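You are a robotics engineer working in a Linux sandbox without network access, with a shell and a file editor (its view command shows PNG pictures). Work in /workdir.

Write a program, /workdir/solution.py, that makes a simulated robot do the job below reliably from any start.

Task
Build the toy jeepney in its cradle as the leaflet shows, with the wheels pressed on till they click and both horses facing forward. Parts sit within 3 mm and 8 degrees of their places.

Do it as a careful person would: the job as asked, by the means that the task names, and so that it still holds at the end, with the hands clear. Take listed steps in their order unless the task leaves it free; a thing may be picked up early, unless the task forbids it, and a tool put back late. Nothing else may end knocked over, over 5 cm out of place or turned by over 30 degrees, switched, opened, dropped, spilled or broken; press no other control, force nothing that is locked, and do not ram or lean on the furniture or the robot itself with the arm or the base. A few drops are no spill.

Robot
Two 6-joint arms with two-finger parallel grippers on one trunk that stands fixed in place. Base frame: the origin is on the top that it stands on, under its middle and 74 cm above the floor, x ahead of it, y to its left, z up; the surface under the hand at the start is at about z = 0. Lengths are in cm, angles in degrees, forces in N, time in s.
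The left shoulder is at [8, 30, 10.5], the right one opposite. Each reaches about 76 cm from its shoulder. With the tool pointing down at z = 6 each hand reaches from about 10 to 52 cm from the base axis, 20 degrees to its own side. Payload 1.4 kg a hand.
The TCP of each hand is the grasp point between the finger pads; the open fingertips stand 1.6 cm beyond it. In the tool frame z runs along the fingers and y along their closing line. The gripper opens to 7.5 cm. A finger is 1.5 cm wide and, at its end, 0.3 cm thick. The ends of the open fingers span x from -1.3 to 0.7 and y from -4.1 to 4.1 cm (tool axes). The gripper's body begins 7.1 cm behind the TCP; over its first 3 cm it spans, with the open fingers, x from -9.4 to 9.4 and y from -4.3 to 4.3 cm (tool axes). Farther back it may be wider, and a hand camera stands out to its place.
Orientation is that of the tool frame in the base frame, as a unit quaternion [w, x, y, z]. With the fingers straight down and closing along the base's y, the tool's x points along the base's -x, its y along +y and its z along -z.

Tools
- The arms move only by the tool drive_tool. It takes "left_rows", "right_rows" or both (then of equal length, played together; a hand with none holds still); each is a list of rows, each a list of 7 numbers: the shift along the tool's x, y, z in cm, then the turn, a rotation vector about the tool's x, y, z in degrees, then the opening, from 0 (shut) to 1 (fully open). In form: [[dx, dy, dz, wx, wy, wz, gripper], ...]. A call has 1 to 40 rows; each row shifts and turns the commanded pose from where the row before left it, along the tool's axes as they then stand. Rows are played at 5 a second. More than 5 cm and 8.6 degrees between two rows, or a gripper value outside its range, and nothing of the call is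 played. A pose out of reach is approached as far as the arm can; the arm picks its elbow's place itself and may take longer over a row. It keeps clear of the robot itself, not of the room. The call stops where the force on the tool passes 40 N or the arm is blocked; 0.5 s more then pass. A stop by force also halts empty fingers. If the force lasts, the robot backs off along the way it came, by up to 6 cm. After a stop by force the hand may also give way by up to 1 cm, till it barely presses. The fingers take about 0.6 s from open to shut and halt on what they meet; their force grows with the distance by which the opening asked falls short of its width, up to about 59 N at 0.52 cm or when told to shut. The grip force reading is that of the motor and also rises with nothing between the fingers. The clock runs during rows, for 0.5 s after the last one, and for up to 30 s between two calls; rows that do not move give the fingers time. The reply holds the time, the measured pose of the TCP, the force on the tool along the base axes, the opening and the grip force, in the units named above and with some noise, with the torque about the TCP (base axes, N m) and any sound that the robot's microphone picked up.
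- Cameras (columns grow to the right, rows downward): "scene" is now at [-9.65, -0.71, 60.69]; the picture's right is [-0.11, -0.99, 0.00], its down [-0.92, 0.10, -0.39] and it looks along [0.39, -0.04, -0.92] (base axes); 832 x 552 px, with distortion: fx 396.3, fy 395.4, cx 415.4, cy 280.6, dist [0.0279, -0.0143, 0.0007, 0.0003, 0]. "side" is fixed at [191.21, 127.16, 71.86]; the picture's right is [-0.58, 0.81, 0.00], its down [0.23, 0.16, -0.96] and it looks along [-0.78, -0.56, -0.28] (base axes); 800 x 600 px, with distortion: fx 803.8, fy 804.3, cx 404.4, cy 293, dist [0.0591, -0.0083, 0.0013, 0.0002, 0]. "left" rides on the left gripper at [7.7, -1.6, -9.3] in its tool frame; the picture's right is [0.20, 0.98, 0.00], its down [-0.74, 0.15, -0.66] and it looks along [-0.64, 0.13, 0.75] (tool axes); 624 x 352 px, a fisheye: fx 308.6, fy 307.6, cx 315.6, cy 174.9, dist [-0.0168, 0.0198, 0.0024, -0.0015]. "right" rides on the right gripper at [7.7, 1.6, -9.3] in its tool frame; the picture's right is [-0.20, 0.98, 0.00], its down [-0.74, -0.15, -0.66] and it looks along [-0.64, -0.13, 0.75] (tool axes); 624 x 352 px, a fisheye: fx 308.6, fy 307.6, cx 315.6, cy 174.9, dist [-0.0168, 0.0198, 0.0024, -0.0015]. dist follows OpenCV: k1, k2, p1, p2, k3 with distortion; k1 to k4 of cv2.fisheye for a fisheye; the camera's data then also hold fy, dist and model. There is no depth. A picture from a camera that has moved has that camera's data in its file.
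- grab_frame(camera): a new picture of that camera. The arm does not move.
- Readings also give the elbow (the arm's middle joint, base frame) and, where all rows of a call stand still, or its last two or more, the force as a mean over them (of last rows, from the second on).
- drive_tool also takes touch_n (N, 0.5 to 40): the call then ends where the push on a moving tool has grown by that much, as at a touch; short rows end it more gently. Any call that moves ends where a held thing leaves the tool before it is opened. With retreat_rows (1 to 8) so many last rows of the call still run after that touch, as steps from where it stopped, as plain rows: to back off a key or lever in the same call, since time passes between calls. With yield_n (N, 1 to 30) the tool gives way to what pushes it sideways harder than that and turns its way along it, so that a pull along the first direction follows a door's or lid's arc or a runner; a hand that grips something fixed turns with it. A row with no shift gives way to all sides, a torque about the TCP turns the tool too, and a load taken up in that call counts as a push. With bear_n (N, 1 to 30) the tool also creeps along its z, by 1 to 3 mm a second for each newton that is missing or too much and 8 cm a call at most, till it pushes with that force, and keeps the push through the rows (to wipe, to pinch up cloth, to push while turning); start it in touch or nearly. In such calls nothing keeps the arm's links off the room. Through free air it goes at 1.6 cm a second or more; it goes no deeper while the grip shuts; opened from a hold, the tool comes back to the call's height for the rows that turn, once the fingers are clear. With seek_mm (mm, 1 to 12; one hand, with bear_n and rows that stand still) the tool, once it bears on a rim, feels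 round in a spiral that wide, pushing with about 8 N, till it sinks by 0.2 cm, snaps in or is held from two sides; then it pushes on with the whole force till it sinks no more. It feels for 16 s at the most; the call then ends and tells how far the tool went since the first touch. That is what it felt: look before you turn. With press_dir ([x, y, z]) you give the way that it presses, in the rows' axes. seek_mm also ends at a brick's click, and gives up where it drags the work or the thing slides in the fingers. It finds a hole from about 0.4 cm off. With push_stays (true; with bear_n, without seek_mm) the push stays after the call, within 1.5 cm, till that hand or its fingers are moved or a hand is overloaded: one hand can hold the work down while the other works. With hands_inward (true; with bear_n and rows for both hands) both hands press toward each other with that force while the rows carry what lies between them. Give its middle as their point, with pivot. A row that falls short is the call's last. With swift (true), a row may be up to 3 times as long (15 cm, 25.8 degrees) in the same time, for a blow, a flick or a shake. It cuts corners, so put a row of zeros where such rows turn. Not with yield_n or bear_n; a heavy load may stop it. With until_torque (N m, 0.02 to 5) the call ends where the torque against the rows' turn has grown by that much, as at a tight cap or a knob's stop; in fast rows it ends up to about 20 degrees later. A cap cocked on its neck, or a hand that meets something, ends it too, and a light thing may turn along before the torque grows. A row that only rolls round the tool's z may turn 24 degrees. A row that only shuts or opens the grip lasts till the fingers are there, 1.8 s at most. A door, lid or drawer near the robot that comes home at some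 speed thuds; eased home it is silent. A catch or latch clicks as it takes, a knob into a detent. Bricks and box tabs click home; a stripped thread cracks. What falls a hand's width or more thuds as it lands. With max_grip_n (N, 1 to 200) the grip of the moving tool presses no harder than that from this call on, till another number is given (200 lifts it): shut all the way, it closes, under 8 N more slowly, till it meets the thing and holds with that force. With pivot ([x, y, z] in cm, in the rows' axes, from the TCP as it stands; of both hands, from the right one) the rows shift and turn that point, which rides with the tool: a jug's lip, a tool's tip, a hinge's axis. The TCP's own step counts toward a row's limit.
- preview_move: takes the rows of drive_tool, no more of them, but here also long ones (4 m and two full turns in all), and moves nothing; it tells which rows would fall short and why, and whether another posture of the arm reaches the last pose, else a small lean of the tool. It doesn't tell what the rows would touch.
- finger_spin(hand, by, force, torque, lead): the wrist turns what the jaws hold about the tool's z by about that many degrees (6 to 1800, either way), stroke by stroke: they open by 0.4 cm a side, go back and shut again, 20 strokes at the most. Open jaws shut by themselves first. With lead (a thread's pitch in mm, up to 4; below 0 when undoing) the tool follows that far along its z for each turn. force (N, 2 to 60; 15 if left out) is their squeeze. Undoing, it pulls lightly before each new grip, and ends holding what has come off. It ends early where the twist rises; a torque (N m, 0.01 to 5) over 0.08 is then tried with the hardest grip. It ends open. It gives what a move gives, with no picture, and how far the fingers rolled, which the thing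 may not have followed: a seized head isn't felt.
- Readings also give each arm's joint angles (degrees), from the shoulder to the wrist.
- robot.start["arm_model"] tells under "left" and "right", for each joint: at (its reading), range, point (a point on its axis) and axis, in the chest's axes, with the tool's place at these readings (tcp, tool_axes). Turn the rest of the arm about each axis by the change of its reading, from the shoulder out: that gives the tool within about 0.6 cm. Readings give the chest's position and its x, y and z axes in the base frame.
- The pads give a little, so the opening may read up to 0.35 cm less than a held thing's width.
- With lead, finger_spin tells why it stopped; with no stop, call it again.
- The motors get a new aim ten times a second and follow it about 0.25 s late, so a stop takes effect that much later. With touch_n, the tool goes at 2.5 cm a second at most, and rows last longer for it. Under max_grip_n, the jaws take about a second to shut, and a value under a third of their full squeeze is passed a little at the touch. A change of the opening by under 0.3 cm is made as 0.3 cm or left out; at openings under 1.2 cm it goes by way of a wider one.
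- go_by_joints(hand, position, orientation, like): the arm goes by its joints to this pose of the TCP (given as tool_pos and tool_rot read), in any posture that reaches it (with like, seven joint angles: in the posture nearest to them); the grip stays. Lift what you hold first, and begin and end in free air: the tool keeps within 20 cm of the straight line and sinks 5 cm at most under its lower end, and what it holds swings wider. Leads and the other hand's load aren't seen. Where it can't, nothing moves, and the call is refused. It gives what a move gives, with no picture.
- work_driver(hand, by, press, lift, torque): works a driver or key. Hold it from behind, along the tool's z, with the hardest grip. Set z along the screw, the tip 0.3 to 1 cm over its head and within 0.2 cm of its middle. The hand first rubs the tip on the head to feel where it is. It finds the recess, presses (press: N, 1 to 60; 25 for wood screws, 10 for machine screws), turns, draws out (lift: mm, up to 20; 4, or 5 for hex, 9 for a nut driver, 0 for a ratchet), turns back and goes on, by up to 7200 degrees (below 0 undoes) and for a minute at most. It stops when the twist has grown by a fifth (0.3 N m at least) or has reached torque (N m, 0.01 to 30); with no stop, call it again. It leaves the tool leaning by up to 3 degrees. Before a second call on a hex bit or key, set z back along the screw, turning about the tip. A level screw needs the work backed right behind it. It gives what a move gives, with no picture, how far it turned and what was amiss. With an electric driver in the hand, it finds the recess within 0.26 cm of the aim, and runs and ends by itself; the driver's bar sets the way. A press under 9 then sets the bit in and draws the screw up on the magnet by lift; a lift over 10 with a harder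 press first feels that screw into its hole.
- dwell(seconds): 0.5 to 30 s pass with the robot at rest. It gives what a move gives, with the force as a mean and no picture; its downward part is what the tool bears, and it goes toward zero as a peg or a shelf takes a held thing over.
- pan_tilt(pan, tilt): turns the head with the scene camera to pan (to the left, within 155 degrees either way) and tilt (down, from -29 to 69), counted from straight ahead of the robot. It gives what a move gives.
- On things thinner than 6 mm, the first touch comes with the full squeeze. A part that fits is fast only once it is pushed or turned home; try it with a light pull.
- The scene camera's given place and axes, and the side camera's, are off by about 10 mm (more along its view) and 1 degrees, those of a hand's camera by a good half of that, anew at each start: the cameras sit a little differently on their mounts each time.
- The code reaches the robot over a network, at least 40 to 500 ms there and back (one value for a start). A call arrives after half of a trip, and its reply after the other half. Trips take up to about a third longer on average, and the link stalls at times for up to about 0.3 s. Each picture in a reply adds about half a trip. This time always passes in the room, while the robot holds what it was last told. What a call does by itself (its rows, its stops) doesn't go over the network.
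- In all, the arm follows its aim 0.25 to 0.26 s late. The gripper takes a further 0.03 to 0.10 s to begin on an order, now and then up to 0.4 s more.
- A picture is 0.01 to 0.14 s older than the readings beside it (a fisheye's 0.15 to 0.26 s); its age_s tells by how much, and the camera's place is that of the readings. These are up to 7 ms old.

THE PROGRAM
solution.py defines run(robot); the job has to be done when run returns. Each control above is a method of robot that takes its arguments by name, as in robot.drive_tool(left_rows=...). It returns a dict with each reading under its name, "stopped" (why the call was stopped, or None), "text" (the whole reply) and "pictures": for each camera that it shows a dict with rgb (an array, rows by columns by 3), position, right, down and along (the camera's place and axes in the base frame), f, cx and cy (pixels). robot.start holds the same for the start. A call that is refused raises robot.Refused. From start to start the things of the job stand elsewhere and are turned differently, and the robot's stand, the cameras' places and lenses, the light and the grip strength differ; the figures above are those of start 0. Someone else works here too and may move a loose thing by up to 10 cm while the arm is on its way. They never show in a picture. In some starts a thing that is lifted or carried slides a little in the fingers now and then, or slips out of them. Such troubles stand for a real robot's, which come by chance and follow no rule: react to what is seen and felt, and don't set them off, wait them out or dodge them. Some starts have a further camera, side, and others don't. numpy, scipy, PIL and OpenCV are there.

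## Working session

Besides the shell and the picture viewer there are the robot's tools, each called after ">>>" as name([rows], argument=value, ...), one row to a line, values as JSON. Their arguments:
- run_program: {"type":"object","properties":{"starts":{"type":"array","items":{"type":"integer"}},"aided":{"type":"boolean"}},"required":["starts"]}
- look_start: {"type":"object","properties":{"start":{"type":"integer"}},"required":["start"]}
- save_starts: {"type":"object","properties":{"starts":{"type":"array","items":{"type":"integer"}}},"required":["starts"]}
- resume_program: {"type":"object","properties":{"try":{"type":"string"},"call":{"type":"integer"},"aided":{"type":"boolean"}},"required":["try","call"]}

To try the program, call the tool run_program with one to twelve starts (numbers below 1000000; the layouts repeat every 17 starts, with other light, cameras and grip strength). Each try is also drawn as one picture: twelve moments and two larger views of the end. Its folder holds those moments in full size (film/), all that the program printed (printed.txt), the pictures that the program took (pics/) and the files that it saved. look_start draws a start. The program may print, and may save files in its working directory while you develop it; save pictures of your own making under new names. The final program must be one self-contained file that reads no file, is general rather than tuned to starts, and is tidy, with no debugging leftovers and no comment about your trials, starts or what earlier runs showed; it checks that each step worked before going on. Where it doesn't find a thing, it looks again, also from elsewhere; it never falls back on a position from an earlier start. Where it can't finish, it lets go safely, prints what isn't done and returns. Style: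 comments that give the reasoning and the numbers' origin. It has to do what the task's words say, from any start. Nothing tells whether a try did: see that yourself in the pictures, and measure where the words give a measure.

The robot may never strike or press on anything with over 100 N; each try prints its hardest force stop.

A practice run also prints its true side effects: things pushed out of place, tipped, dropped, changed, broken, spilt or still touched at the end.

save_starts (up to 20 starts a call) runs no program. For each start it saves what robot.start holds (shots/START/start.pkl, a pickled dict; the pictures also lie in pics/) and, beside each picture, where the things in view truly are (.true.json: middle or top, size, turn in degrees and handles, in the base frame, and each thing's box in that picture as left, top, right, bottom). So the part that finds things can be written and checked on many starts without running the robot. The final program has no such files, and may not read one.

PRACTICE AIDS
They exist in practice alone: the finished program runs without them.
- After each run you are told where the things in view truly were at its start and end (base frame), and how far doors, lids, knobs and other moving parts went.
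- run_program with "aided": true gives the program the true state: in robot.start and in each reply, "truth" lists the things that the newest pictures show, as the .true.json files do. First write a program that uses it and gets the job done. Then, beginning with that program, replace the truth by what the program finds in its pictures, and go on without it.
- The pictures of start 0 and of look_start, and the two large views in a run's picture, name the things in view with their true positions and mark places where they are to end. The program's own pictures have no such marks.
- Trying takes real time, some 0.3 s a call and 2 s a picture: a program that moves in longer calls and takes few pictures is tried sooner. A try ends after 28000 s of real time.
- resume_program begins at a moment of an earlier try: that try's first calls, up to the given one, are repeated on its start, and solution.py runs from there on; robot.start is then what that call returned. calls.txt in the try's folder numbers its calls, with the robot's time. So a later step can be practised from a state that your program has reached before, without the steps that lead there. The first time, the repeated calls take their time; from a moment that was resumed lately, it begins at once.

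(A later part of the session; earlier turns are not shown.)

```bash
cd /workdir; cat src/j_planner.py src/m_seat.py
```

```text
# ----------------------------------------------------------------------------------------------
# Planning the next move of a part: straight to its seat, or by way of one or two stops, where
# it gets another grip or another hand. Costs are in about the risk of a tilt of 40 degrees.
# ----------------------------------------------------------------------------------------------
Move = collections.namedtuple("Move", "cost part hand grip width skew opening seat")

# Beyond the reach of a square grip, the fingers may close askew: the part then leans over and turns
# on the spot (degrees) into line with the pads. A slot lets it lean, but its board would turn too.
SKEWS = sorted((abs(lean) / 4 + abs(turn) / 8, lean, turn)
               for lean in (0, -8, 8, -16, 16) for turn in (0, -5, 5, -10, 10, -20, 20, -30, 30, -45, 45))
TURN_IN_SLOT, STOP_COST = 10, 5
SIGHT = np.array([-0.6, 0, 0.8])        # from the hand's camera to the pads, in the tool frame
# The cost of standing a part upright on the table, where it may tip over.
TOP_HEAVY = {"wheel": 4, "panel": 4, "windscreen": 4, "horse": 3}


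class Planner:
    def __init__(self, world, part, without=(), keep_off=(), failed=()):
        """`without` are things taken to be gone; stops are to be far from the places `keep_off`;
        grips and stops like those of the `failed` moves are dearer."""
        self.world, self.part, self.without, self.keep_off = world, part, [part, *without], keep_off
        self.grips, self.hands = Grips(part), list(world.hands.values())
        self.spaces = [Space(world, hand, OPEN, self.without, other_parked=True) for hand in self.hands]
        self.grips.keep_clear_of([thing for thing in world.things if thing.known and thing.holder is part])
        self.take, self.skew, self.opening = map(np.array, zip(*map(self.takes, self.spaces)))
        self.shunned, self.failed = np.zeros(self.take.shape), [move for move in failed if move.part is part]
        for move in self.failed:
            unlike = np.linalg.norm((self.grips.pose - move.grip) * (3, 3, 3, 1), axis=(1, 2))
            self.shunned[self.hands.index(move.hand)] += 3 * ramp(unlike, 3, 1)
        self.take = self.take + self.shunned * (not isinstance(part.holder, Hand))

    def costs(self, space, T, spare=SPARE_TO_TAKE, way_out=LIFT):
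        return pose_costs(space, T @ self.grips.pose, self.grips.width + spare, way_out)

    def takes(self, space):
        """For each grip, the cost of taking the part where it is, and the skew and opening for that."""
        grips, part = self.grips, self.part
        cost, skews, openings = np.full(len(grips.cost), np.inf), grips.pose.copy(), grips.width.copy()
        if isinstance(part.holder, Hand):
            cost[0] = 0 if part.holder is space.hand else np.inf
            return cost, skews, openings
        X = part.pose @ grips.pose
        # In a slot, the part has to lean about its foot, or it would push the board along.
        lever = (X[:, 2] @ np.r_[PAD, 1] - part.pose[2, 3] - 0.4) * (part.holder is not None)
        for extra, lean, turn in SKEWS[:1] if part.kind == "wheel" else SKEWS:
            if part.holder is not None:
                extra += abs(turn) / 3 if abs(turn) <= TURN_IN_SLOT else np.inf
            # What costs much more than the best take can't win, not even if it spares a stop.
            i = np.flatnonzero((np.minimum(cost, cost.min() + STOP_COST + 3) > extra + grips.cost) & (X[:, 2, 2] < -0.3))
            if len(i):
                skew = skewed(X[i], lean, turn, lever[i])
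                spare = SPARE_TO_TAKE + np.hypot(lean, turn) / 14 + np.round(2 * lever[i] * np.sin(abs(lean) * DEG), 1)
                opening = np.minimum(grips.width[i] + spare, OPEN)
                new = extra + grips.cost[i] + pose_costs(space, X[i] @ skew, opening, LIFT)
                for k in np.flatnonzero(new < cost[i]):
                    if not extra or straddles(part.shape, grips.pose[i[k]] @ skew[k], opening[k]):
                        cost[i[k]], skews[i[k]], openings[i[k]] = new[k], skew[k], opening[k]
        return cost, skews, openings

    def leaves(self, seat):
        """For each hand and grip, the cost of setting the part into the seat."""
        strays = [(thing.shape, thing.pose) for thing in self.world.things
                  if thing.known and thing.holder is None and thing not in self.without and thing.kind in FACES]
        swept = np.vstack([apply(shift(out * way_out_of(seat)) @ seat_pose(seat), self.part.shape.skin) for out in (0, 0.7, 1.4)])
        if gaps(swept, np.zeros(len(swept)), strays).min() < 0.6:
            return np.full(self.take.shape, np.inf)
        return self.grips.best_in_family(self.poor_view(seat) + np.array([
            self.costs(space, seat_pose(seat), SPARE_TO_LEAVE, way_out_of(seat)) for space in self.spaces]))

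    def poor_view(self, seat):
        """A camera that looks level can't tell how far the part is from a slot or a peg below it.
        That is worst for a bench, which has to meet two pegs at once."""
        sight = (seat_pose(seat) @ self.grips.pose)[:, 2, :3] @ SIGHT
        weight = 0 if seat.holder is None else {"wheel": 0, "bench": 10}.get(self.part.kind, 5)
        return weight * ramp(-sight, 0.5, 0.1)

    def best(self, total, seat):
        h, k = np.unravel_index(total.argmin(), total.shape)
        return Move(total[h, k], self.part, self.hands[h], self.grips.pose[k], self.grips.width[k],
                    self.skew[h, k], self.opening[h, k], seat)

    def next_move(self, seat):
        """Close to the arm's foot, the camera may find room only if the horse goes in at a slant.
        It then rights itself; it would stay leaning beyond 12 degrees."""
        if self.part.kind == "horse" and np.isinf(self.leaves(seat).min()):
            slants = [pose(rot([lean * DEG, 0, turn * DEG])) for lean in (-8, 8) for turn in (0, -4, 4)]
            seat = min((seat._replace(slant=slant) for slant in slants), key=lambda seat: self.leaves(seat).min())
        leave = self.leaves(seat) + self.shunned
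        direct = self.best(self.take + leave, seat)
        if direct.cost < STOP_COST + 2 or np.isinf(leave.min()):
            return direct
        return min(direct, self.to_stop(leave), key=lambda move: move.cost)

    def to_stop(self, leave=0):
        """The best move to a stop, if it costs `leave` to finish with each hand and grip."""
        move = self.best(self.take + np.inf, None)
        for crowded in (False, True):
            if np.isinf(move.cost) and np.isfinite(self.take.min()):
                move = self.to_one_of(self.slot_stops() + self.table_stops(crowded), leave)
        return move

    def to_one_of(self, stops, leave):
        """Stops on the table are first rated as if it were bare, and in full only once they seem best."""
        if not stops:
            return self.best(self.take + np.inf, None)
        stops, extra = [stop for stop, _ in stops], STOP_COST + np.array([cost for _, cost in stops], float)
        for move in self.failed:
            extra += [2 * (np.linalg.norm((seat_pose(stop) - seat_pose(move.seat))[:3, 3]) < 2) for stop in stops]
        bare = [Space(self.world, hand, OPEN, self.world.things, other_parked=True) for hand in self.hands]

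        def rate(stop, spaces):
            return [self.costs(space, seat_pose(stop)) for space in spaces]
        exact = np.array([stop.holder is not None for stop in stops])
        work = np.array([rate(stop, self.spaces if full else bare) for stop, full in zip(stops, exact)], np.float32)
        unseen = np.array([[self.poor_view(stop)] for stop in stops], np.float32)
        while True:
            down, up = self.grips.best_in_family(work + unseen), work + self.grips.cost
            last = extra + (up + leave).min((1, 2))
            onward = np.minimum(last, extra + (up + (down + last[:, None, None]).min(0)).min((1, 2)))
            total = self.take + down + onward[:, None, None]
            k = total.min((1, 2)).argmin()
            if exact[k] or np.isinf(total[k].min()):
                return self.best(total[k], stops[k])
            work[k], exact[k] = rate(stops[k], self.spaces), True

    def wanted_free(self, place):
        return any(np.linalg.norm(place[:2] - spot[:2]) < 10 + self.part.shape.radius for spot in self.keep_off)

    def slot_stops(self):
        """Empty slots in the boards, either way round. All are as wide, so a panel also stands on end
        in a windscreen's, and a horse stands in any."""
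        kind, stops = self.part.kind, []
        for board in (thing for thing in self.world.things if thing.known and thing.kind.endswith("board")):
            others = [(thing.shape, thing.pose) for thing in self.world.things
                      if thing.known and thing not in (board, self.part)]
            for slot_kind, T, _ in board_slots(1 if board.kind == "left board" else -1):
                ways = [np.eye(4)] * (slot_kind == kind)
                if (slot_kind, kind) == ("windscreen", "panel"):
                    ways = [flat(0, 0, np.pi / 2) @ resting(kind, (0, turn, 0)) for turn in (-90, 90)]
                if kind == "horse" and slot_kind in ("windscreen", "sign", "panel"):
                    ways = [flat(0, 0, np.pi / 2 * (slot_kind != "panel"))]
                place = apply(board.pose @ T, [(0, 0, 0.5)])
                if gaps(place, np.zeros(1), others)[0] > 0.8 and not self.wanted_free(place[0]):
                    stops += [(Seat(board, T @ flat(0, 0, yaw) @ way, LIFT), 1) for way in ways for yaw in (0, np.pi)]
        return stops

    def stances(self):
        """The ways of leaving the part on the table, with their costs. One that has tumbled may have
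        to be turned over by stages; and at a pinch it is let go of just as it hangs, from close above."""
        part = self.part
        turns = [((0, 0, 0), TOP_HEAVY.get(part.kind, 0))] + [((0, 90, 0), 3)] * (part.kind == "bench")
        if part.kind == "wheel" or part.tumbled:
            turns += [(turn, 1) for turn in TUMBLED.get(part.kind, ())]
        stances = [(resting(part.kind, turn), cost) for turn, cost in turns]
        if isinstance(part.holder, Hand):
            hanging = rotvec(rot([0, np.pi, 0]) @ part.local[:3, :3]) / DEG
            stances.append((shift(0.6 * UP) @ resting(part.kind, hanging), 15))
        return stances

    def table_stops(self, crowded):
        """Poses on bare table, in the best spots for each hand and for both together. On a crowded
        table more spots are tried, and with less room round them."""
        world, bodies, kind = self.world, self.world.bodies([self.part]), self.part.kind
        spots = np.array([(x, y, 1.0) for x in np.arange(-30, 70, 2) for y in np.arange(-50, 100, 2)])
        spots = spots[world.on_table(spots, 3) & (gaps(spots, np.zeros(len(spots)), bodies) > 2.5)]
        spots = spots[[not self.wanted_free(spot) for spot in spots]]
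        elbow_room = cKDTree(np.vstack([apply(T, shape.skin) for shape, T in bodies])).query(spots)[0]
        # A hand works best 25 to 42 cm from its foot, and in front of the head's pole.
        awkward = np.array([np.maximum(np.abs(np.linalg.norm(spots - hand.links.foot, axis=1) - 33.5) - 8.5, 0)
                            for hand in self.hands]) + np.maximum(5 - spots[:, 0], 0)
        chosen = []
        for weights, count in (((0.5, 0), 5), ((0.5, 0.5), 16 if crowded else 3)):
            merit = np.minimum(elbow_room, 12) - weights @ awkward
            for _ in range(min(count, len(spots))):
                chosen.append(merit.argmax())
                merit[np.linalg.norm(spots - spots[chosen[-1]], axis=1) < 5] -= 3
        skin, yaws = self.part.shape.skin[::3], np.arange(0, 360, 24) * DEG

        def comes_down_freely(T):
            swept = np.vstack([apply(T, skin) + up * UP for up in (0, 3.5)])
            return gaps(swept, np.zeros(len(swept)), bodies).min() > (1 if crowded else 2)
        poses = [(flat(*spots[k, :2], yaw) @ stance, cost) for k in set(chosen) for stance, cost in self.stances()
                 for yaw in (yaws[:1] if kind == "wheel" and abs(stance[2, 1]) > 0.99 else yaws)]
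        return [(Seat(None, T, LIFT), cost) for T, cost in poses if comes_down_freely(T)]


# ----------------------------------------------------------------------------------------------
# A part beyond the reach of any grip is drawn nearer. With the hand rolled on its side and nearly
# level, the shut fingers reach 7 cm farther than a grip does. On a flat top they would only slide,
# as they rub no harder than the table: their sloping underside has to lie on a far edge.
# ----------------------------------------------------------------------------------------------
CELL, CELLS = 0.2, 45       # height maps: cm a cell, and cells to either side of the part's middle
GRID = np.stack(np.meshgrid(*[np.arange(-CELLS, CELLS + 1) * CELL] * 2, 0, indexing="ij"), -1)[:, :, 0]


def height_map(shape, T):
    rays = unit(GRID.reshape(-1, 3) - 1000 * UP)
    depth = shape.cast(apply(inv(T), 1000 * UP), rays @ T[:3, :3])[0]
    return np.maximum(1000 + depth * rays[:, 2], 0).reshape(GRID.shape[:2])


def resting_heights(heights, R):
    """Over each cell: the height of the tool point at which the shut fingers, turned by R, touch
    the part, and where (x, y) they touch it."""
    ring = np.concatenate([np.linspace(a, b, 25) for a, b in itertools.pairwise([(0, -1), (0, 1), (1, 1), (1, -1), (0, -1)])])
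    points = np.vstack([np.c_[0.54 + (back - 0.54) * ring[:, 0], outer * ring[:, 1], np.full(len(ring), z)] @ R.T
                        for z in np.arange(1.6, -3, -0.08) for back, _, outer in [finger_section(z)]])
    points = points[np.argsort(points[:, 2])]
    cells, lowest = np.unique(np.rint(points[:, :2] / CELL).astype(int), axis=0, return_index=True)
    padded, n = np.pad(heights, CELLS), len(heights)
    touching = np.array([padded[i:i + n, j:j + n] - z for (i, j), z in zip(cells + CELLS, points[lowest, 2])], np.float32)
    return touching.max(0), GRID[..., :2] + cells[touching.argmax(0)] * CELL


def chance_of_holding(resting_at, contact, way):
    """For each cell, the chance that the part follows a pull along `way`. The fingers should rise
    squarely along the pull, also if they come down 0.4 cm off, should have no drop beside them, and
    should pull in line with the part's middle. The weights come from a friction model of the parts."""
    slope = np.stack(np.gradient(cv2.blur(resting_at, (3, 3)), CELL), -1)
    rise = slope @ way
    square = rise / (np.linalg.norm(slope, axis=2) + 1e-6)
    merit = (1.3 * square + minimum_filter(square, 5).clip(0, 1) + 3 * minimum_filter(rise, 5).clip(0, 0.25)
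             - 1.4 * np.minimum(resting_at - minimum_filter(resting_at, 5), 1)
             - 0.45 * np.abs(contact @ (way[1], -way[0])) - 0.3 * np.maximum(contact @ way, 0))
    return ((minimum_filter(rise, 3) > 0.12) & (minimum_filter(square, 3) > 0.4)) / (1 + np.exp(0.2 - merit))


def plan_drag(world, hand, part, tried):
    """How many cm nearer the part is likely to come, the tool's pose in the part's frame, and the
    shift to make. It shuns the spots (part's frame) that have been `tried`."""
    middle = apply(part.pose, part.shape.centre)
    frame = flat(*middle[:2], np.arctan2(*(middle - hand.links.foot)[1::-1]))     # x points away from the arm
    heights, skin = height_map(part.shape, inv(frame) @ part.pose), apply(part.pose, part.shape.skin)
    pulls = []
    for turn in np.arange(-60, 61, 15) * DEG:
        way = -np.array([np.cos(turn), np.sin(turn), 0])
        free = [gaps(skin + cm * frame[:3, :3] @ way, np.zeros(len(skin)), world.obstacles([part])).min() > 0.8
                for cm in range(2, 10)]
        length = 1 + np.argmin([*free, False])
        pulls += [length * way] * int(length > 2)
    fresh = np.ones(heights.shape)
    for spot in tried:
        fresh *= 1 - 0.4 * ramp(np.linalg.norm((GRID - apply(inv(frame) @ part.pose, spot))[..., :2], axis=2), 2.5, 1)
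    options = []
    for tilt, roll in itertools.product(range(50, 76, 5), (-105, -90, -75, -60, -30, 0, 30, 60, 75, 90, 105)):
        R = hand.links.forward([0, 0, np.pi / 2, (90 - tilt) * DEG, 0, roll * DEG])[0][0, :3, :3]
        resting_at, contact = resting_heights(heights, R)
        for pull in pulls:
            gain = -pull[0] * chance_of_holding(resting_at, contact, unit(pull[:2])) * fresh
            i, j = np.nonzero(gain > 0.5)
            X = np.tile(pose(R), (len(i), 1, 1))
            X[:, :3, 3] = np.c_[GRID[i, j, :2], resting_at[i, j]]
            room = hand.postures(shift(1.5 * UP) @ frame @ X)[1]
            gain = gain[i, j] * (1 - 0.25 * ramp(room, 8 * DEG, 0)) * (room > 2 * DEG)
            options += [(gain[k], frame @ X[k], frame[:3, :3] @ pull) for k in np.argsort(-gain)[:6:2] if gain[k]]
    space, balls = Space(world, hand, 0, [part], other_parked=True), hand_balls(0, 0)
    for gain, X, pull in sorted(options, key=lambda option: -option[0]):
        q, room = hand.postures(np.array([shift(share * pull) @ X for share in np.linspace(0, 1, 6)]))
        lies_on_it = gaps(apply(shift(0.3 * UP) @ X, balls[:, :3]), balls[:, 3], [(part.shape, part.pose)]).min() < 0
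        if room.min() > 1 * DEG and space.clearance(q).min() > 0.45 and not lies_on_it:
            return gain, inv(part.pose) @ X, pull
    return 0, None, None


# ----------------------------------------------------------------------------------------------
# Bringing a held part into its seat. The play there is 1.5 mm, and friction leaves the arm about
# as far from where it is sent. So the part pecks at the seat, and each miss improves the next aim.
# ----------------------------------------------------------------------------------------------
def likeliest_hole(misses, sight, across, play):
    """The offset to try next, given those at which the part has met the rim; `across` projects onto
    the ways in which it can miss. Pictures err by 1 mm, and by 1.5 mm more along the line of sight."""
    errors = np.random.default_rng(0).standard_t(4, (250, 4))
    spots = (0.1 * errors[:, :3] + 0.15 * errors[:, 3:] * sight) @ across
    spots = np.vstack([sign * spots[np.linalg.norm(spots, axis=1) < 0.5] for sign in SIDES])
    chance = np.prod(1 - 0.9 * ramp(cdist(spots, misses @ across), 1.3 * play, 0.7 * play), axis=1)
    return spots[(ramp(cdist(spots, spots), 1.6 * play, 0.4 * play) @ chance).argmax()]


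# How high the rim or the pegs stand over a seat, if not the 0.72 cm of most slots.
SEAT_DEPTH = {"roof": 0.55, "sign": 0.6, "bench": 0.82, "bonnet": 0.82}


class Seating:
    def __init__(self, arm, seat):
        self.arm, self.seat, self.part, self.way = arm, seat, arm.load, unit(way_out_of(seat))
        self.on_axle = abs(self.way @ UP) < 0.5
        self.depth, self.play = (1.05, 0.19) if self.on_axle else (SEAT_DEPTH.get(self.part.kind, 0.72), 0.15)
        self.above = max(self.depth + 0.35, 1.1)
        self.aside, self.misses, self.lead, self.hovers = np.zeros(3), [], None, False
        # The camera sees a panel edge-on and can't tell well where its ends are. So it goes in toe
        # first, slides up to the slot's end and then lowers its heel, as one does by hand.
        on_chassis = seat.holder is not None and seat.holder.kind == "chassis"
        self.toe_first = on_chassis and self.part.kind == "panel"
        self.toe = toe = np.array([7.46 * np.sign(self.part.local[0, 0]) * self.toe_first, 0, 0])
        self.heel_up = shift(toe - 0.5 * unit(toe)) @ pose(rot(3 * DEG * np.cross(UP, unit(toe)))) @ shift(-toe)
        # Such a panel can't miss lengthwise, and nor can the roof.
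        lengthwise = seat_pose(seat)[:3, 0] * (on_chassis and self.part.kind in ("panel", "roof"))
        self.across = np.eye(3) - np.outer(self.way, self.way) - np.outer(lengthwise, lengthwise)

    def aim(self, gap, stance=None):
        """The tool's pose with the part `gap` cm short of its seat."""
        stance = self.heel_up if stance is None else stance
        return shift(gap * self.way + self.aside) @ seat_pose(self.seat) @ stance @ inv(self.part.local)

    def offset(self, q):
        """From the seat to the part, with the arm in this posture."""
        return apply(self.arm.hand.pose_at(q) @ self.part.local, self.toe) - apply(seat_pose(self.seat), self.toe)

    @property
    def short(self):
        return self.offset(self.arm.q) @ self.way

    def lower(self, to, stance=None):
        """Goes down in short steps, so as not to press hard on a rim. Gives how short it ends."""
        arm = self.arm
        for _ in range(6):
            before, step = self.short, min(self.short - to, 0.33)
            if step < 0.12 or self.way @ arm.force > 12:
                break
            arm.glide(self.aim(before - step, stance), 0.2)
            trace("seated", self, arm, self.seat)
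            if before - self.short < step / 3:
                break
        return self.short

    def lifted(self):
        """Commands that draw the part straight out and bring it over the present aim."""
        out = shift((self.above - self.short) * self.way) @ self.arm.hand.pose
        return [self.arm.command_for(T, self.lead) for T in (out, self.aim(self.above))]

    def hover(self):
        """Brings the part to rest over the present aim, and notes the arm's lead in free air."""
        self.arm.settle(self.aim(self.above - 0.05), 0.11)
        self.lead, self.hovers = self.arm.lead, True
        trace("hover", self, self.arm, self.seat)

    def peck(self):
        """One try; True if the part has gone home. Half of the arm's error at the rim is taken to
        come back the next time: the rest is chance."""
        arm, rise, self.hovers = self.arm, [self.arm.command] if self.hovers else self.lifted(), False
        arm.play(rise + between_poses(rise[-1], arm.command_for(self.aim(self.depth - 0.45), self.lead), 0.17, 1))
        trace("peck", self, arm, self.seat)
        met, error, way = arm.q, arm.lead - self.lead, self.way @ arm.reading[:3, :3]
        seems_in = not self.on_axle and self.short < self.depth - 0.1
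        if self.press() if self.on_axle else seems_in and self.go_home():
            return True
        self.misses.append(met)
        self.lead += 0.5 * (error - np.r_[way * (error[:3] @ way), 0, 0, 0])
        sight = unit(seat_pose(self.seat)[:3, 3] - arm.hand.camera.pose[:3, 3])
        self.aside = likeliest_hole(np.array([self.offset(q) for q in self.misses]), sight, self.across, self.play)
        if seems_in:        # where the tool was held up, the robot may have taken back its command
            arm.play(self.lifted())
            self.hover()
        return False

    def go_home(self):
        """Lowers the part to the bottom; False if it is held up, or has slid off the rim."""
        arm = self.arm
        if self.toe_first:
            if self.lower(0.2) > 0.47:
                return False
            slide = arm.line_to(shift(seat_pose(self.seat)[:3, :3] @ unit(self.toe) * 0.8) @ arm.hand.pose, 0.25)
            arm.play(slide + arm.line_to(self.aim(0.25, shift(0.3 * unit(self.toe))), 0.2, slide[-1]))
            trace("seated", self, arm, self.seat)
        # Where the part has met the rim, that tells its height better than the pictures do.
        rim = max((self.offset(q) @ self.way for q in self.misses), default=0)
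        if self.lower(-0.05, np.eye(4)) > np.clip(max(rim - 0.45, self.depth - 0.42), 0.22, 0.45):
            return False
        astray = self.part.pose[:3, 3] - seat_pose(self.seat)[:3, 3] - self.aside
        if np.linalg.norm(astray @ self.across) > 0.5:
            return False
        if not self.toe_first:
            self.centre(self.aim(self.short + 0.1))
            trace("seated", self, arm, self.seat)
        return True

    def centre(self, T):
        """On its way down, friction leads the arm up to 2 mm aside. That is made up before letting go:
        nothing stops the roof lengthwise, and the play of parts that sit on other parts adds up."""
        middle = apply(self.part.local, self.part.shape.centre)
        for _ in range(5 if self.part.kind == "roof" else 2):
            if np.linalg.norm((apply(T, middle) - apply(self.arm.hand.pose, middle))[:2]) > 0.07:
                self.arm.glide(T, 0.2)

    def press(self):
        """Pushes a wheel along its axle, harder and harder, until it is heard to click. Grip and cradle
        give 0.3 mm a newton or more; a wheel that stays shorter than that has missed the axle's tip,
        and a harder push would only tilt the chassis."""
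        arm, unloaded, clicks = self.arm, self.arm.reading, self.arm.clicks
        for newtons, within in ((10, 0.25), (16, 0.15), (22, 0), (28, -0.15), (34, 0)):
            stopped = arm.lean(newtons, -self.way, unloaded)
            trace("press", newtons, self.short, untwist(inv(unloaded) @ arm.reading) / spread(1, 1))
            if stopped or arm.clicks > clicks or not -1.2 < self.short < within:
                break
        arm.relax()
        return arm.clicks > clicks
```

```bash
cd /workdir; cat src/f_world.py src/g_plan.py
```

```text
# ----------------------------------------------------------------------------------------------
# The world: which things there are, finding them in pictures, and following them.
# ----------------------------------------------------------------------------------------------
Shot = collections.namedtuple("Shot", "hand q width view")

KEY_COLOUR = {"leaflet": PAPER, "chassis": BLACK, "left board": WOOD, "right board": WOOD, "roof": BLUE,
              "bonnet": RED, "bench": GREEN, "sign": CREAM, "wheel": BLACK, "panel": YELLOW, "windscreen": RED,
              "horse": GLINT}
LOOK_ALIKE_TURNED = ("bench", "sign", "panel", "windscreen")     # by half a turn about z
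ON_TABLE = spread((2, 2, 0.03), (0.2, 0.2, 12))
MODEL_ERROR = np.diag(spread(0.015, 0.1) ** 2)      # what no number of pictures averages out
SIZE_ERROR = 0.04       # cm; blur swells or shrinks an outline, which passes for a change of distance
NUDGED = [spread((0.25, 0.25, 0.1), (1, 1, 2)), spread((1, 1, 0.3), (3, 3, 10))]
SLID = [spread((0.3, 0.02, 0.3), (0.5, 6, 0.5)), spread((0.8, 0.05, 0.8), (2, 20, 2))]
GOOD_SCORE = 0.35
# Plain shapes fit on scraps of other things, so they have to fit better to count as found.
SCORE_TO_FIND = collections.defaultdict(lambda: 0.42, sign=0.62, bench=0.5, horse=0.5, leaflet=0.55)


def quaternion_pose(reading, name):
    return pose(Rotation.from_quat(np.roll(reading[name + "_tool_rot"], -1)).as_matrix(), reading[name + "_tool_pos"])


class World:
    def __init__(self, start):
        self.belief, self.things, self.hands, self.fenced_off = Belief(), [], {}, []
        for name in ("left", "right"):
            hand = self.hands[name] = Hand(self.belief, start["arm_model"][name])
            picture = start["pictures"][name]
            axes = Rotation.from_matrix(np.c_[picture["right"], picture["down"], picture["along"]]).as_matrix()
            hand.name, hand.tints = name, []
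            View(picture, hand.tints)
            hand.camera = Thing(self.belief, "camera")
            hand.camera.put(hand, inv(quaternion_pose(start, name)) @ pose(axes, picture["position"]), spread(0.5, 0.6))
        self.fixtures = [(POLE, np.eye(4))] + [(FOOT, shift(hand.links.foot)) for hand in self.hands.values()]

    def add(self, kind):
        self.things.append(Thing(self.belief, kind))
        return self.things[-1]

    def bodies(self, without=()):
        return self.fixtures + [(t.shape, t.pose) for t in self.things if t.known and t not in without]

    def obstacles(self, without=()):
        """A thing that is lost may well be about where it was, so that place is shunned too."""
        things = [t for t in self.things if t.placed and not any(link in without for link in t.chain)]
        return self.fixtures + self.fenced_off + [(t.shape, t.pose) for t in things]

    @contextlib.contextmanager
    def fence(self, bodies):
        """For a while, these count as obstacles too."""
        self.fenced_off = bodies
        try:
            yield
        finally:
            self.fenced_off = []

    def on_table(self, places, margin):
        """The table surely spans the outline round all that stands on it."""
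        corners = np.vstack([apply(T, shape.skin) for shape, T in self.bodies()])
        outline = cv2.convexHull(corners[corners[:, 2] < 1.5, :2].astype(np.float32))
        return np.array([cv2.pointPolygonTest(outline, (float(x), float(y)), True) > margin for x, y, _ in places])

    def scene(self, hand, without=()):
        """All that the hand's camera may see, in its frame."""
        to_camera, mount = inv(hand.camera.pose), inv(hand.camera.local)
        own = [(SLIDES, mount)] + [(hand.shape, mount)] * (hand not in without)
        return own + [(shape, to_camera @ T) for shape, T in self.bodies(without)]

    def match(self, shot, thing, more_doubt=0):
        shot.hand.stand_at(shot.q, shot.width)
        T, rows = self.belief.between(shot.hand.camera, thing)
        cov = self.belief.doubt(rows) + MODEL_ERROR + more_doubt
        sight = (thing.shape.centre - inv(T)[:3, 3]) * SIZE_ERROR / thing.shape.radius
        cov[:3, :3] += np.outer(sight, sight)
        scene = [(thing.shape, T)] + self.scene(shot.hand, [thing])
        match = Match(shot.view, scene, cov)
        match.rows, match.cov, match.scene = rows, cov, scene
        return match

    def track(self, shot, thing, match=None):
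        """Corrects the belief by this picture. True if the thing is where it should be, False if
        it is not, None if the picture can't tell."""
        match = match or self.match(shot, thing)
        found = bool(match.score > GOOD_SCORE and match.surprise < 6)
        trace("track", self, shot, thing, match, found)
        if found:
            self.belief.learn(match.rows, match.cov, match.step, match.info)
            return True
        # A board that has been moved still covers most of its old place; its long edges decide.
        if thing in self.hands.values() or not match.length:
            return None
        gone = match.length > 250 if thing.kind.endswith("board") else presence(shot.view, match.scene) < 0.5
        return False if gone else None

    def follow(self, shot, thing):
        """Tracks a thing that may have been nudged, or may have slid in the fingers. It takes a good
        view to make out that the chassis has moved in its cradle."""
        match = self.match(shot, thing)
        if match.length > 250 * (thing.kind == "chassis") and (match.score < 0.55 or match.surprise > 4):
            sigmas = SLID if isinstance(thing.holder, Hand) else NUDGED
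            if thing.kind.endswith(("board", "chassis")):       # they stay level, and the cradle has little play
                sigmas = [sigma * (1, 1, 0, 0, 0, 1) for sigma in sigmas[:1 if thing.kind == "chassis" else 2]]
            other, sigma = max(((self.match(shot, thing, thing.noise(sigma)), sigma) for sigma in sigmas), key=lambda pair: pair[0].amount)
            if other.score > max(0.45, match.score + (0.12 if match.surprise < 4 else -0.02)) and other.amount > 0.9 * match.amount:
                thing.loosen(sigma)
                match = None
        return self.track(shot, thing, match)

    def clearness(self, shot, thing):
        """The length (px) of the thing's edges that the picture should show."""
        shot.hand.stand_at(shot.q, shot.width)
        scene = [(thing.shape, inv(shot.hand.camera.pose) @ thing.pose)] + self.scene(shot.hand, [thing])
        return Edges(shot.view, scene, 3, most=60).length

    def track_in(self, shots, thing):
        """Tracks a thing through the clearest of these pictures."""
        for shot in sorted(shots, key=lambda shot: -self.clearness(shot, thing))[:4]:
            self.track(shot, thing)

    def read_sign(self, shot, sign):
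        """Whether the sign's word can be read; if it stands on its head, the belief is set right."""
        shot.hand.stand_at(shot.q, shot.width)
        upright, inverted = lettering(shot.view, inv(shot.hand.camera.pose) @ sign.pose)
        legible = max(upright, inverted) > 0.62 and abs(upright - inverted) > 0.1
        trace("read", upright, inverted)
        if legible and inverted > upright:
            sign.turn(pose(rot([np.pi, 0, 0]), 2 * sign.shape.centre))
        return legible

    def blobs(self, shot, thing):
        """Patches of the thing's colour that nothing known accounts for: (merit, place on the table)."""
        hand, view, stride = shot.hand, shot.view, 2
        hand.stand_at(shot.q, shot.width)
        camera, classes = hand.camera.pose, view.classes[0][::stride, ::stride]
        colour = KEY_COLOUR[thing.kind]
        mask = classes[..., colour] > 150
        if colour in (YELLOW, CREAM):
            mask &= classes[..., colour] > classes[..., WOOD]
        pixels = np.c_[columns, rows] * stride
        rays = view.rays(pixels)
        down = -(rays @ camera[2, :3])
        distance = (camera[2, 3] - thing.shape.centre[2]) / np.maximum(down, 1e-3)
        places = apply(camera, rays * distance[:, None])
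        keep = np.flatnonzero(view.shows(pixels) & (np.linalg.norm(places[:, :2] - (25, 20), axis=1) < 85))
        expected = cast(self.scene(hand, [thing]), rays[keep])[2]
        taken = keep[(expected != TABLE) & ((expected != WOOD) | (colour in (WOOD, GLINT)))]
        known = np.zeros(mask.shape, np.uint8)      # with a rim, since known things are a little off
        known[rows[taken], columns[taken]] = 1
        keep = keep[cv2.dilate(known, np.ones((3, 3)))[rows[keep], columns[keep]] == 0]
        mask = np.zeros(mask.shape, np.uint8)
        mask[rows[keep], columns[keep]] = 1
        labels = cv2.connectedComponents(cv2.dilate(mask, np.ones((3, 3))))[1][rows[keep], columns[keep]]
        sides = np.sort(thing.shape.hi.max(0) - thing.shape.lo.min(0))
        for label in np.flatnonzero(np.bincount(labels) > 5):
            i = keep[labels == label]
            share = (distance[i] ** 2).sum() * (stride / view.focal[0]) ** 2 / (sides[1] * sides[2])
            if 0.08 < share < 2.5:
                yield np.sqrt(len(i)) * min(share, 0.8, 0.8 / share), np.median(places[i, :2], axis=0)

    def fit_at(self, shot, thing, shape, place, rests):
        """The best match for a thing that lies near `place` in one of these ways, turned anyhow."""
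        shot.hand.stand_at(shot.q, shot.width)
        others, rng, tries = self.scene(shot.hand, [thing]), np.random.default_rng(0), []
        (camera, by_camera), loose = shot.hand.camera.locate(), max(0.8, shape.radius / 5)
        for rest in rests:
            half_turn = thing.kind in LOOK_ALIKE_TURNED and rest[2, 2] > 0.9
            for yaw in np.arange(0, 180 if half_turn else 360, 30) * DEG:
                T = flat(*place, yaw) @ rest
                own = adjoint(pose(T[:3, :3].T))
                cov = own @ np.diag(spread((loose, loose, 0.1), (1, 1, 12)) ** 2) @ own.T
                cov += self.belief.doubt(adjoint(inv(T) @ camera) @ by_camera)
                step, merit, _ = rough_step(shot.view, [(shape, inv(camera) @ T)] + others, cov, rng)
                tries.append((merit, inv(camera) @ T @ twist(step), cov, rest))
        matches = []
        for _, T, cov, rest in sorted(tries, key=lambda t: -t[0])[:4]:
            match = Match(shot.view, [(shape, T)] + others, cov / 3)
            T = camera @ match.pose @ inv(rest)
            eye, middle = camera[:3, 3], camera[:3] @ match.pose @ [*shape.centre, 1]
            middle = eye + (middle - eye) * (eye[2] - apply(rest, shape.centre)[2]) / (eye[2] - middle[2])
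            match.shot, match.lying = shot, flat(*middle[:2], yaw_of(T)) @ rest
            matches.append(match)
        return max(matches, key=lambda match: match.evidence)

    def find(self, thing, shots, rests, shape=None, where=None):
        """Searches the pictures for a thing that lies on the table, at places that `where` allows.
        Gives the score of the find, or 0."""
        thing.lost = True
        blobs = [(merit, k, place) for k, shot in enumerate(shots) for merit, place in self.blobs(shot, thing)
                 if where is None or where(place)]
        matches = []
        for _, k, place in sorted(blobs, key=lambda blob: -blob[0])[:8]:
            matches.append(self.fit_at(shots[k], thing, shape or thing.shape, place, rests))
            trace("fit", self, shots[k], thing, matches[-1], place)
            if sum(match.score > 0.5 for match in matches) > 1:
                break
        matches = [match for match in matches if match.score > SCORE_TO_FIND[thing.kind] and match.evidence > 1]
        best = max(matches, key=lambda match: match.evidence, default=None)
        if best is None:
            return 0
        thing.put(None, best.lying, ON_TABLE)
        best.shot.hand.stand_at(best.shot.q, best.shot.width)
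        T, rows = self.belief.between(best.shot.hand.camera, thing)
        cov, info = self.belief.doubt(rows) + MODEL_ERROR, best.info / 4
        step = np.linalg.solve(np.linalg.inv(cov) + info, info @ untwist(inv(T) @ best.pose))
        self.belief.learn(rows, cov, step, info)
        return best.score


# ----------------------------------------------------------------------------------------------
# Room to move. The arm is a set of balls, and paths are sought among postures that keep clear.
# ----------------------------------------------------------------------------------------------
FAR = 4.0                           # clearances beyond this are of no interest
FOLDS = np.array([(0, 85, 78), (-20, 90, 80), (-37, 104, 82)]) * DEG     # shoulder, elbow, pitch; the hand is high
RANDOM = np.random.default_rng(0)
# The leaflet stands at the table's back edge; the wall rises there.
# Till the leaflet is found, all the room behind the jeepney is shunned.
WALL_BEHIND = Shape([box(11, 60, -150, 150, 0, 100, ANY)])
BEHIND_JEEPNEY = Shape([prism([(17, 0), (60, 0), (60, 28), (31, 28)], 1, -32, 26, ANY), box(37, 60, -150, 150, 0, 100, ANY)])


def finger_section(z):
    """The back edge (x) and the inner and outer faces (y) of the hull round a finger."""
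    return [np.interp(-z, (-1.6, 6.0), ends) for ends in ((-0.8, -9.8), (0, 0.2), (0.29, 2.4))]


@functools.lru_cache(maxsize=64)
def hand_balls(width, camera_side):
    """Rows of (x, y, z, radius) in the tool frame. The farther from the tips, the more to spare."""
    balls = []
    for z in (1.45, 1.05, 0.6, 0.1, -0.5, -1.2, -2.0, -3.0, -4.1, -5.4):
        back, inner, outer = finger_section(z)
        r = (outer - inner) / 2
        balls += [(x, s * (width / 2 + inner + r), z, r + 0.04 * (1.45 - z)) for s in SIDES
                  for x in np.linspace(back + 1.8 * r, 0.54 - r, 3 if z > -2.5 else 4)]
    slides = max(4.3, width / 2 + 2.6) - 1.2
    balls += [(x, y, -7.2, 1.7) for x in (-8.6, -5.9, -3.2, -0.5) for y in np.linspace(-slides, slides, 4)]
    balls += [(x, y, -8.6, 1.8) for x in (-8.1, -0.5) for y in (-3.1, 0, 3.1)]
    balls += [(-4.4, 0, z, 3.6) for z in (-11, -14, -17, -20)]
    balls += [(x, camera_side * (x + 1.5) / 5.8, -12.1 + 0.23 * x, 1.0) for x in (0.5, 2.3, 4.1, 5.9)]
    return np.array(balls + [(8.4, camera_side * 1.7, -10.2, 1.7), (8.9, camera_side * 1.8, -11.2, 1.9)])


def arm_balls(hand, q, width, load=None):
    """Centres (postures x balls x 3) and radii of the whole arm; `load` is points in the tool frame."""
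    T, joints, swing_axis = hand.links.forward(q + hand.bias(hand.q))
    balls = hand_balls(round(width, 1), np.sign(hand.camera.local[1, 3]))
    if load is not None:
        balls = np.vstack([balls, np.c_[load, np.zeros(len(load))]])
    centres = [balls[:, :3] @ T[:, :3, :3].transpose(0, 2, 1) + T[:, None, :3, 3],
               joints[:, 3:] + np.array([4, 7.5])[:, None] * swing_axis[:, None]]
    for link, shares in enumerate([(0.6, 0.8, 1), (0.2, 0.4, 0.6, 0.8, 1)]):
        centres.append(joints[:, link, None] + np.array(shares)[:, None] * np.diff(joints, axis=1)[:, link, None])
    return apply(twist(hand.errors[12:18]), np.concatenate(centres, 1)), np.r_[balls[:, 3], 3.8, 3.8, [5.0] * 8]


def clear_of_itself(hand, q, width):
    """Twice the room between the hand and its own upper arm, which is known better than other gaps.
    The camera touches that arm 3.7 cm from its axis; the robot halts the gripper 4.9 cm from it."""
    T, joints, _ = hand.links.forward(q)
    balls = hand_balls(round(width, 1), np.sign(hand.camera.local[1, 3]))
    P = balls[:, :3] @ T[:, :3, :3].transpose(0, 2, 1) + (T[:, :3, 3] - joints[:, 0])[:, None]
    axis = unit(joints[:, 1] - joints[:, 0])[:, None]
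    away = np.linalg.norm(P - axis * np.clip((P * axis).sum(2, keepdims=True), 0, UPPER_ARM), axis=2)
    return 2 * (away - balls[:, 3] - np.r_[np.full(len(balls) - 6, 5.3), [4.0] * 6]).min(1)


def gaps(P, radii, bodies):
    """How far balls stay from the bodies."""
    gap = np.full(len(P), FAR)
    lo, hi = P.min(0) - FAR - radii.max(), P.max(0) + FAR + radii.max()
    for shape, T in bodies:
        centre = apply(T, shape.centre)
        if (centre + shape.radius < lo).any() or (centre - shape.radius > hi).any():
            continue
        local = apply(inv(T), P)
        outside = np.abs(local - shape.centre) - (shape.hi.max(0) - shape.centre)
        near = np.flatnonzero(np.maximum(np.maximum(outside[:, 0], outside[:, 1]), outside[:, 2]) - radii < gap)
        for part in np.array_split(near, len(near) // 4000 + 1):
            gap[part] = np.minimum(gap[part], shape.distance(local[part]) - radii[part])
    return gap


class Space:
    """Where one arm may go at this opening, with the thing that it holds, among the other things."""

    def __init__(self, world, hand, width, without=(), other_parked=False):
        held = [t for t in world.things if t.known and t.chain[0].holder is hand and t.chain[0] not in without]
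        self.hand, self.width = hand, width
        self.load = np.vstack([apply(inv(hand.pose) @ t.pose, t.shape.skin) for t in held]) if held else None
        self.bodies = world.obstacles([*without, *held])
        self.bodies += [(shape, t.pose) for kind, shape in (("leaflet", WALL_BEHIND), ("chassis", BEHIND_JEEPNEY))
                        for t in world.things if t.placed and t.kind == kind][:1]
        other = next(h for h in world.hands.values() if h is not hand)
        centres, radii = arm_balls(other, (other.parking if other_parked else other.q)[None], OPEN)
        self.other = cKDTree(centres[0, radii > 0.9])

    def clearance(self, q):
        centres, radii = arm_balls(self.hand, np.atleast_2d(q), self.width, self.load)
        gap = gaps(centres.reshape(-1, 3), np.tile(radii, len(centres)), self.bodies).reshape(len(centres), -1)
        big = radii > 0.9
        to_other = self.other.query(centres[:, big], distance_upper_bound=15)[0] - radii[big] - 7
        return np.c_[gap, to_other, centres[..., 2] - radii, clear_of_itself(self.hand, q, self.width)].min(1)

    def postures_near(self, poses):
        """Postures for the poses; a joint that would pass its limit stays short of it."""
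        links = self.hand.links
        return np.clip(self.hand.postures(np.array(poses))[0], links.low + 0.04, links.high - 0.04)

    def exits(self, q):
        """Postures through which to leave q: raised, drawn back along the fingers, or folded up."""
        T = self.hand.pose_at(q)
        inward = unit((self.hand.links.foot - T[:3, 3]) * (1, 1, 0))
        poses = [shift(up * UP + back * inward) @ T for up in (2.5, 6, 11) for back in (0, up / 2)]
        poses += [T @ shift(0, 0, -back) for back in (4, 9)]
        return [*self.postures_near(poses), *(np.r_[q[0], fold, 0, q[5]] for fold in FOLDS)]

    def side_exits(self, q):
        """More of them: raised to any side, or folded up with the hand rolled."""
        sides = [(np.cos(a), np.sin(a), 2) for a in np.arange(0, 360, 60) * DEG]
        poses = [shift(np.multiply(side, far)) @ self.hand.pose_at(q) for side in sides for far in (1.2, 3.5)]
        return [*self.postures_near(poses), *(np.r_[q[0], fold, 0, roll * DEG] for fold in FOLDS for roll in (-90, 0, 90))]

    def route(self, start, goal, margin):
        """Postures close together from start to goal, and their clearances; None if there is no way.
        Near either end, the margin shrinks to what that end has."""
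        ends = np.array([start, goal])
        at_ends, places = self.clearance(ends), self.hand.links.forward(ends)[0][:, :3, 3]

        @functools.lru_cache(maxsize=None)
        def leg(i, j):
            q = np.linspace(nodes[i], nodes[j], int(cost[i, j] / 1.5) + 2)
            away = np.linalg.norm(self.hand.links.forward(q)[0][:, None, :3, 3] - places, axis=2)
            need = np.minimum(margin, (at_ends - 0.1 + 0.2 * away).min(1))
            if self.hand.links.room(q).min() < min(0, self.hand.links.room(ends).min()) - 0.01:
                return None
            if (self.clearance(q[::4]) < need[::4]).any():
                return None
            clear = self.clearance(q)
            return (q, clear) if (clear >= need).all() else None

        nodes = ends
        for exits in (self.exits, self.side_exits, lambda q: np.repeat(self.exits(q), 3, 0) + RANDOM.normal(0, 0.3, (33, 6))):
            more = np.vstack([exits(q) for q in ends])
            more = more[(self.hand.links.room(more) > 0.02) & (self.clearance(more) > min(margin, at_ends.min() - 0.1))]
            nodes = np.vstack([nodes, more])
            leg.cache_clear()
            cost = np.linalg.norm((nodes[:, None] - nodes) * (45, 45, 35, 25, 20, 15), axis=2) + 2
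            while True:
                total, before = dijkstra(cost, indices=1, return_predecessors=True)
                if np.isinf(total[0]):
                    break
                i, legs = 0, []
                while i != 1 and leg(i, before[i]):
                    legs.append(leg(i, before[i]))
                    i = before[i]
                if i == 1:
                    return [np.concatenate(part) for part in zip(*legs)]
                cost[i, before[i]] = cost[before[i], i] = np.inf
        return None
```

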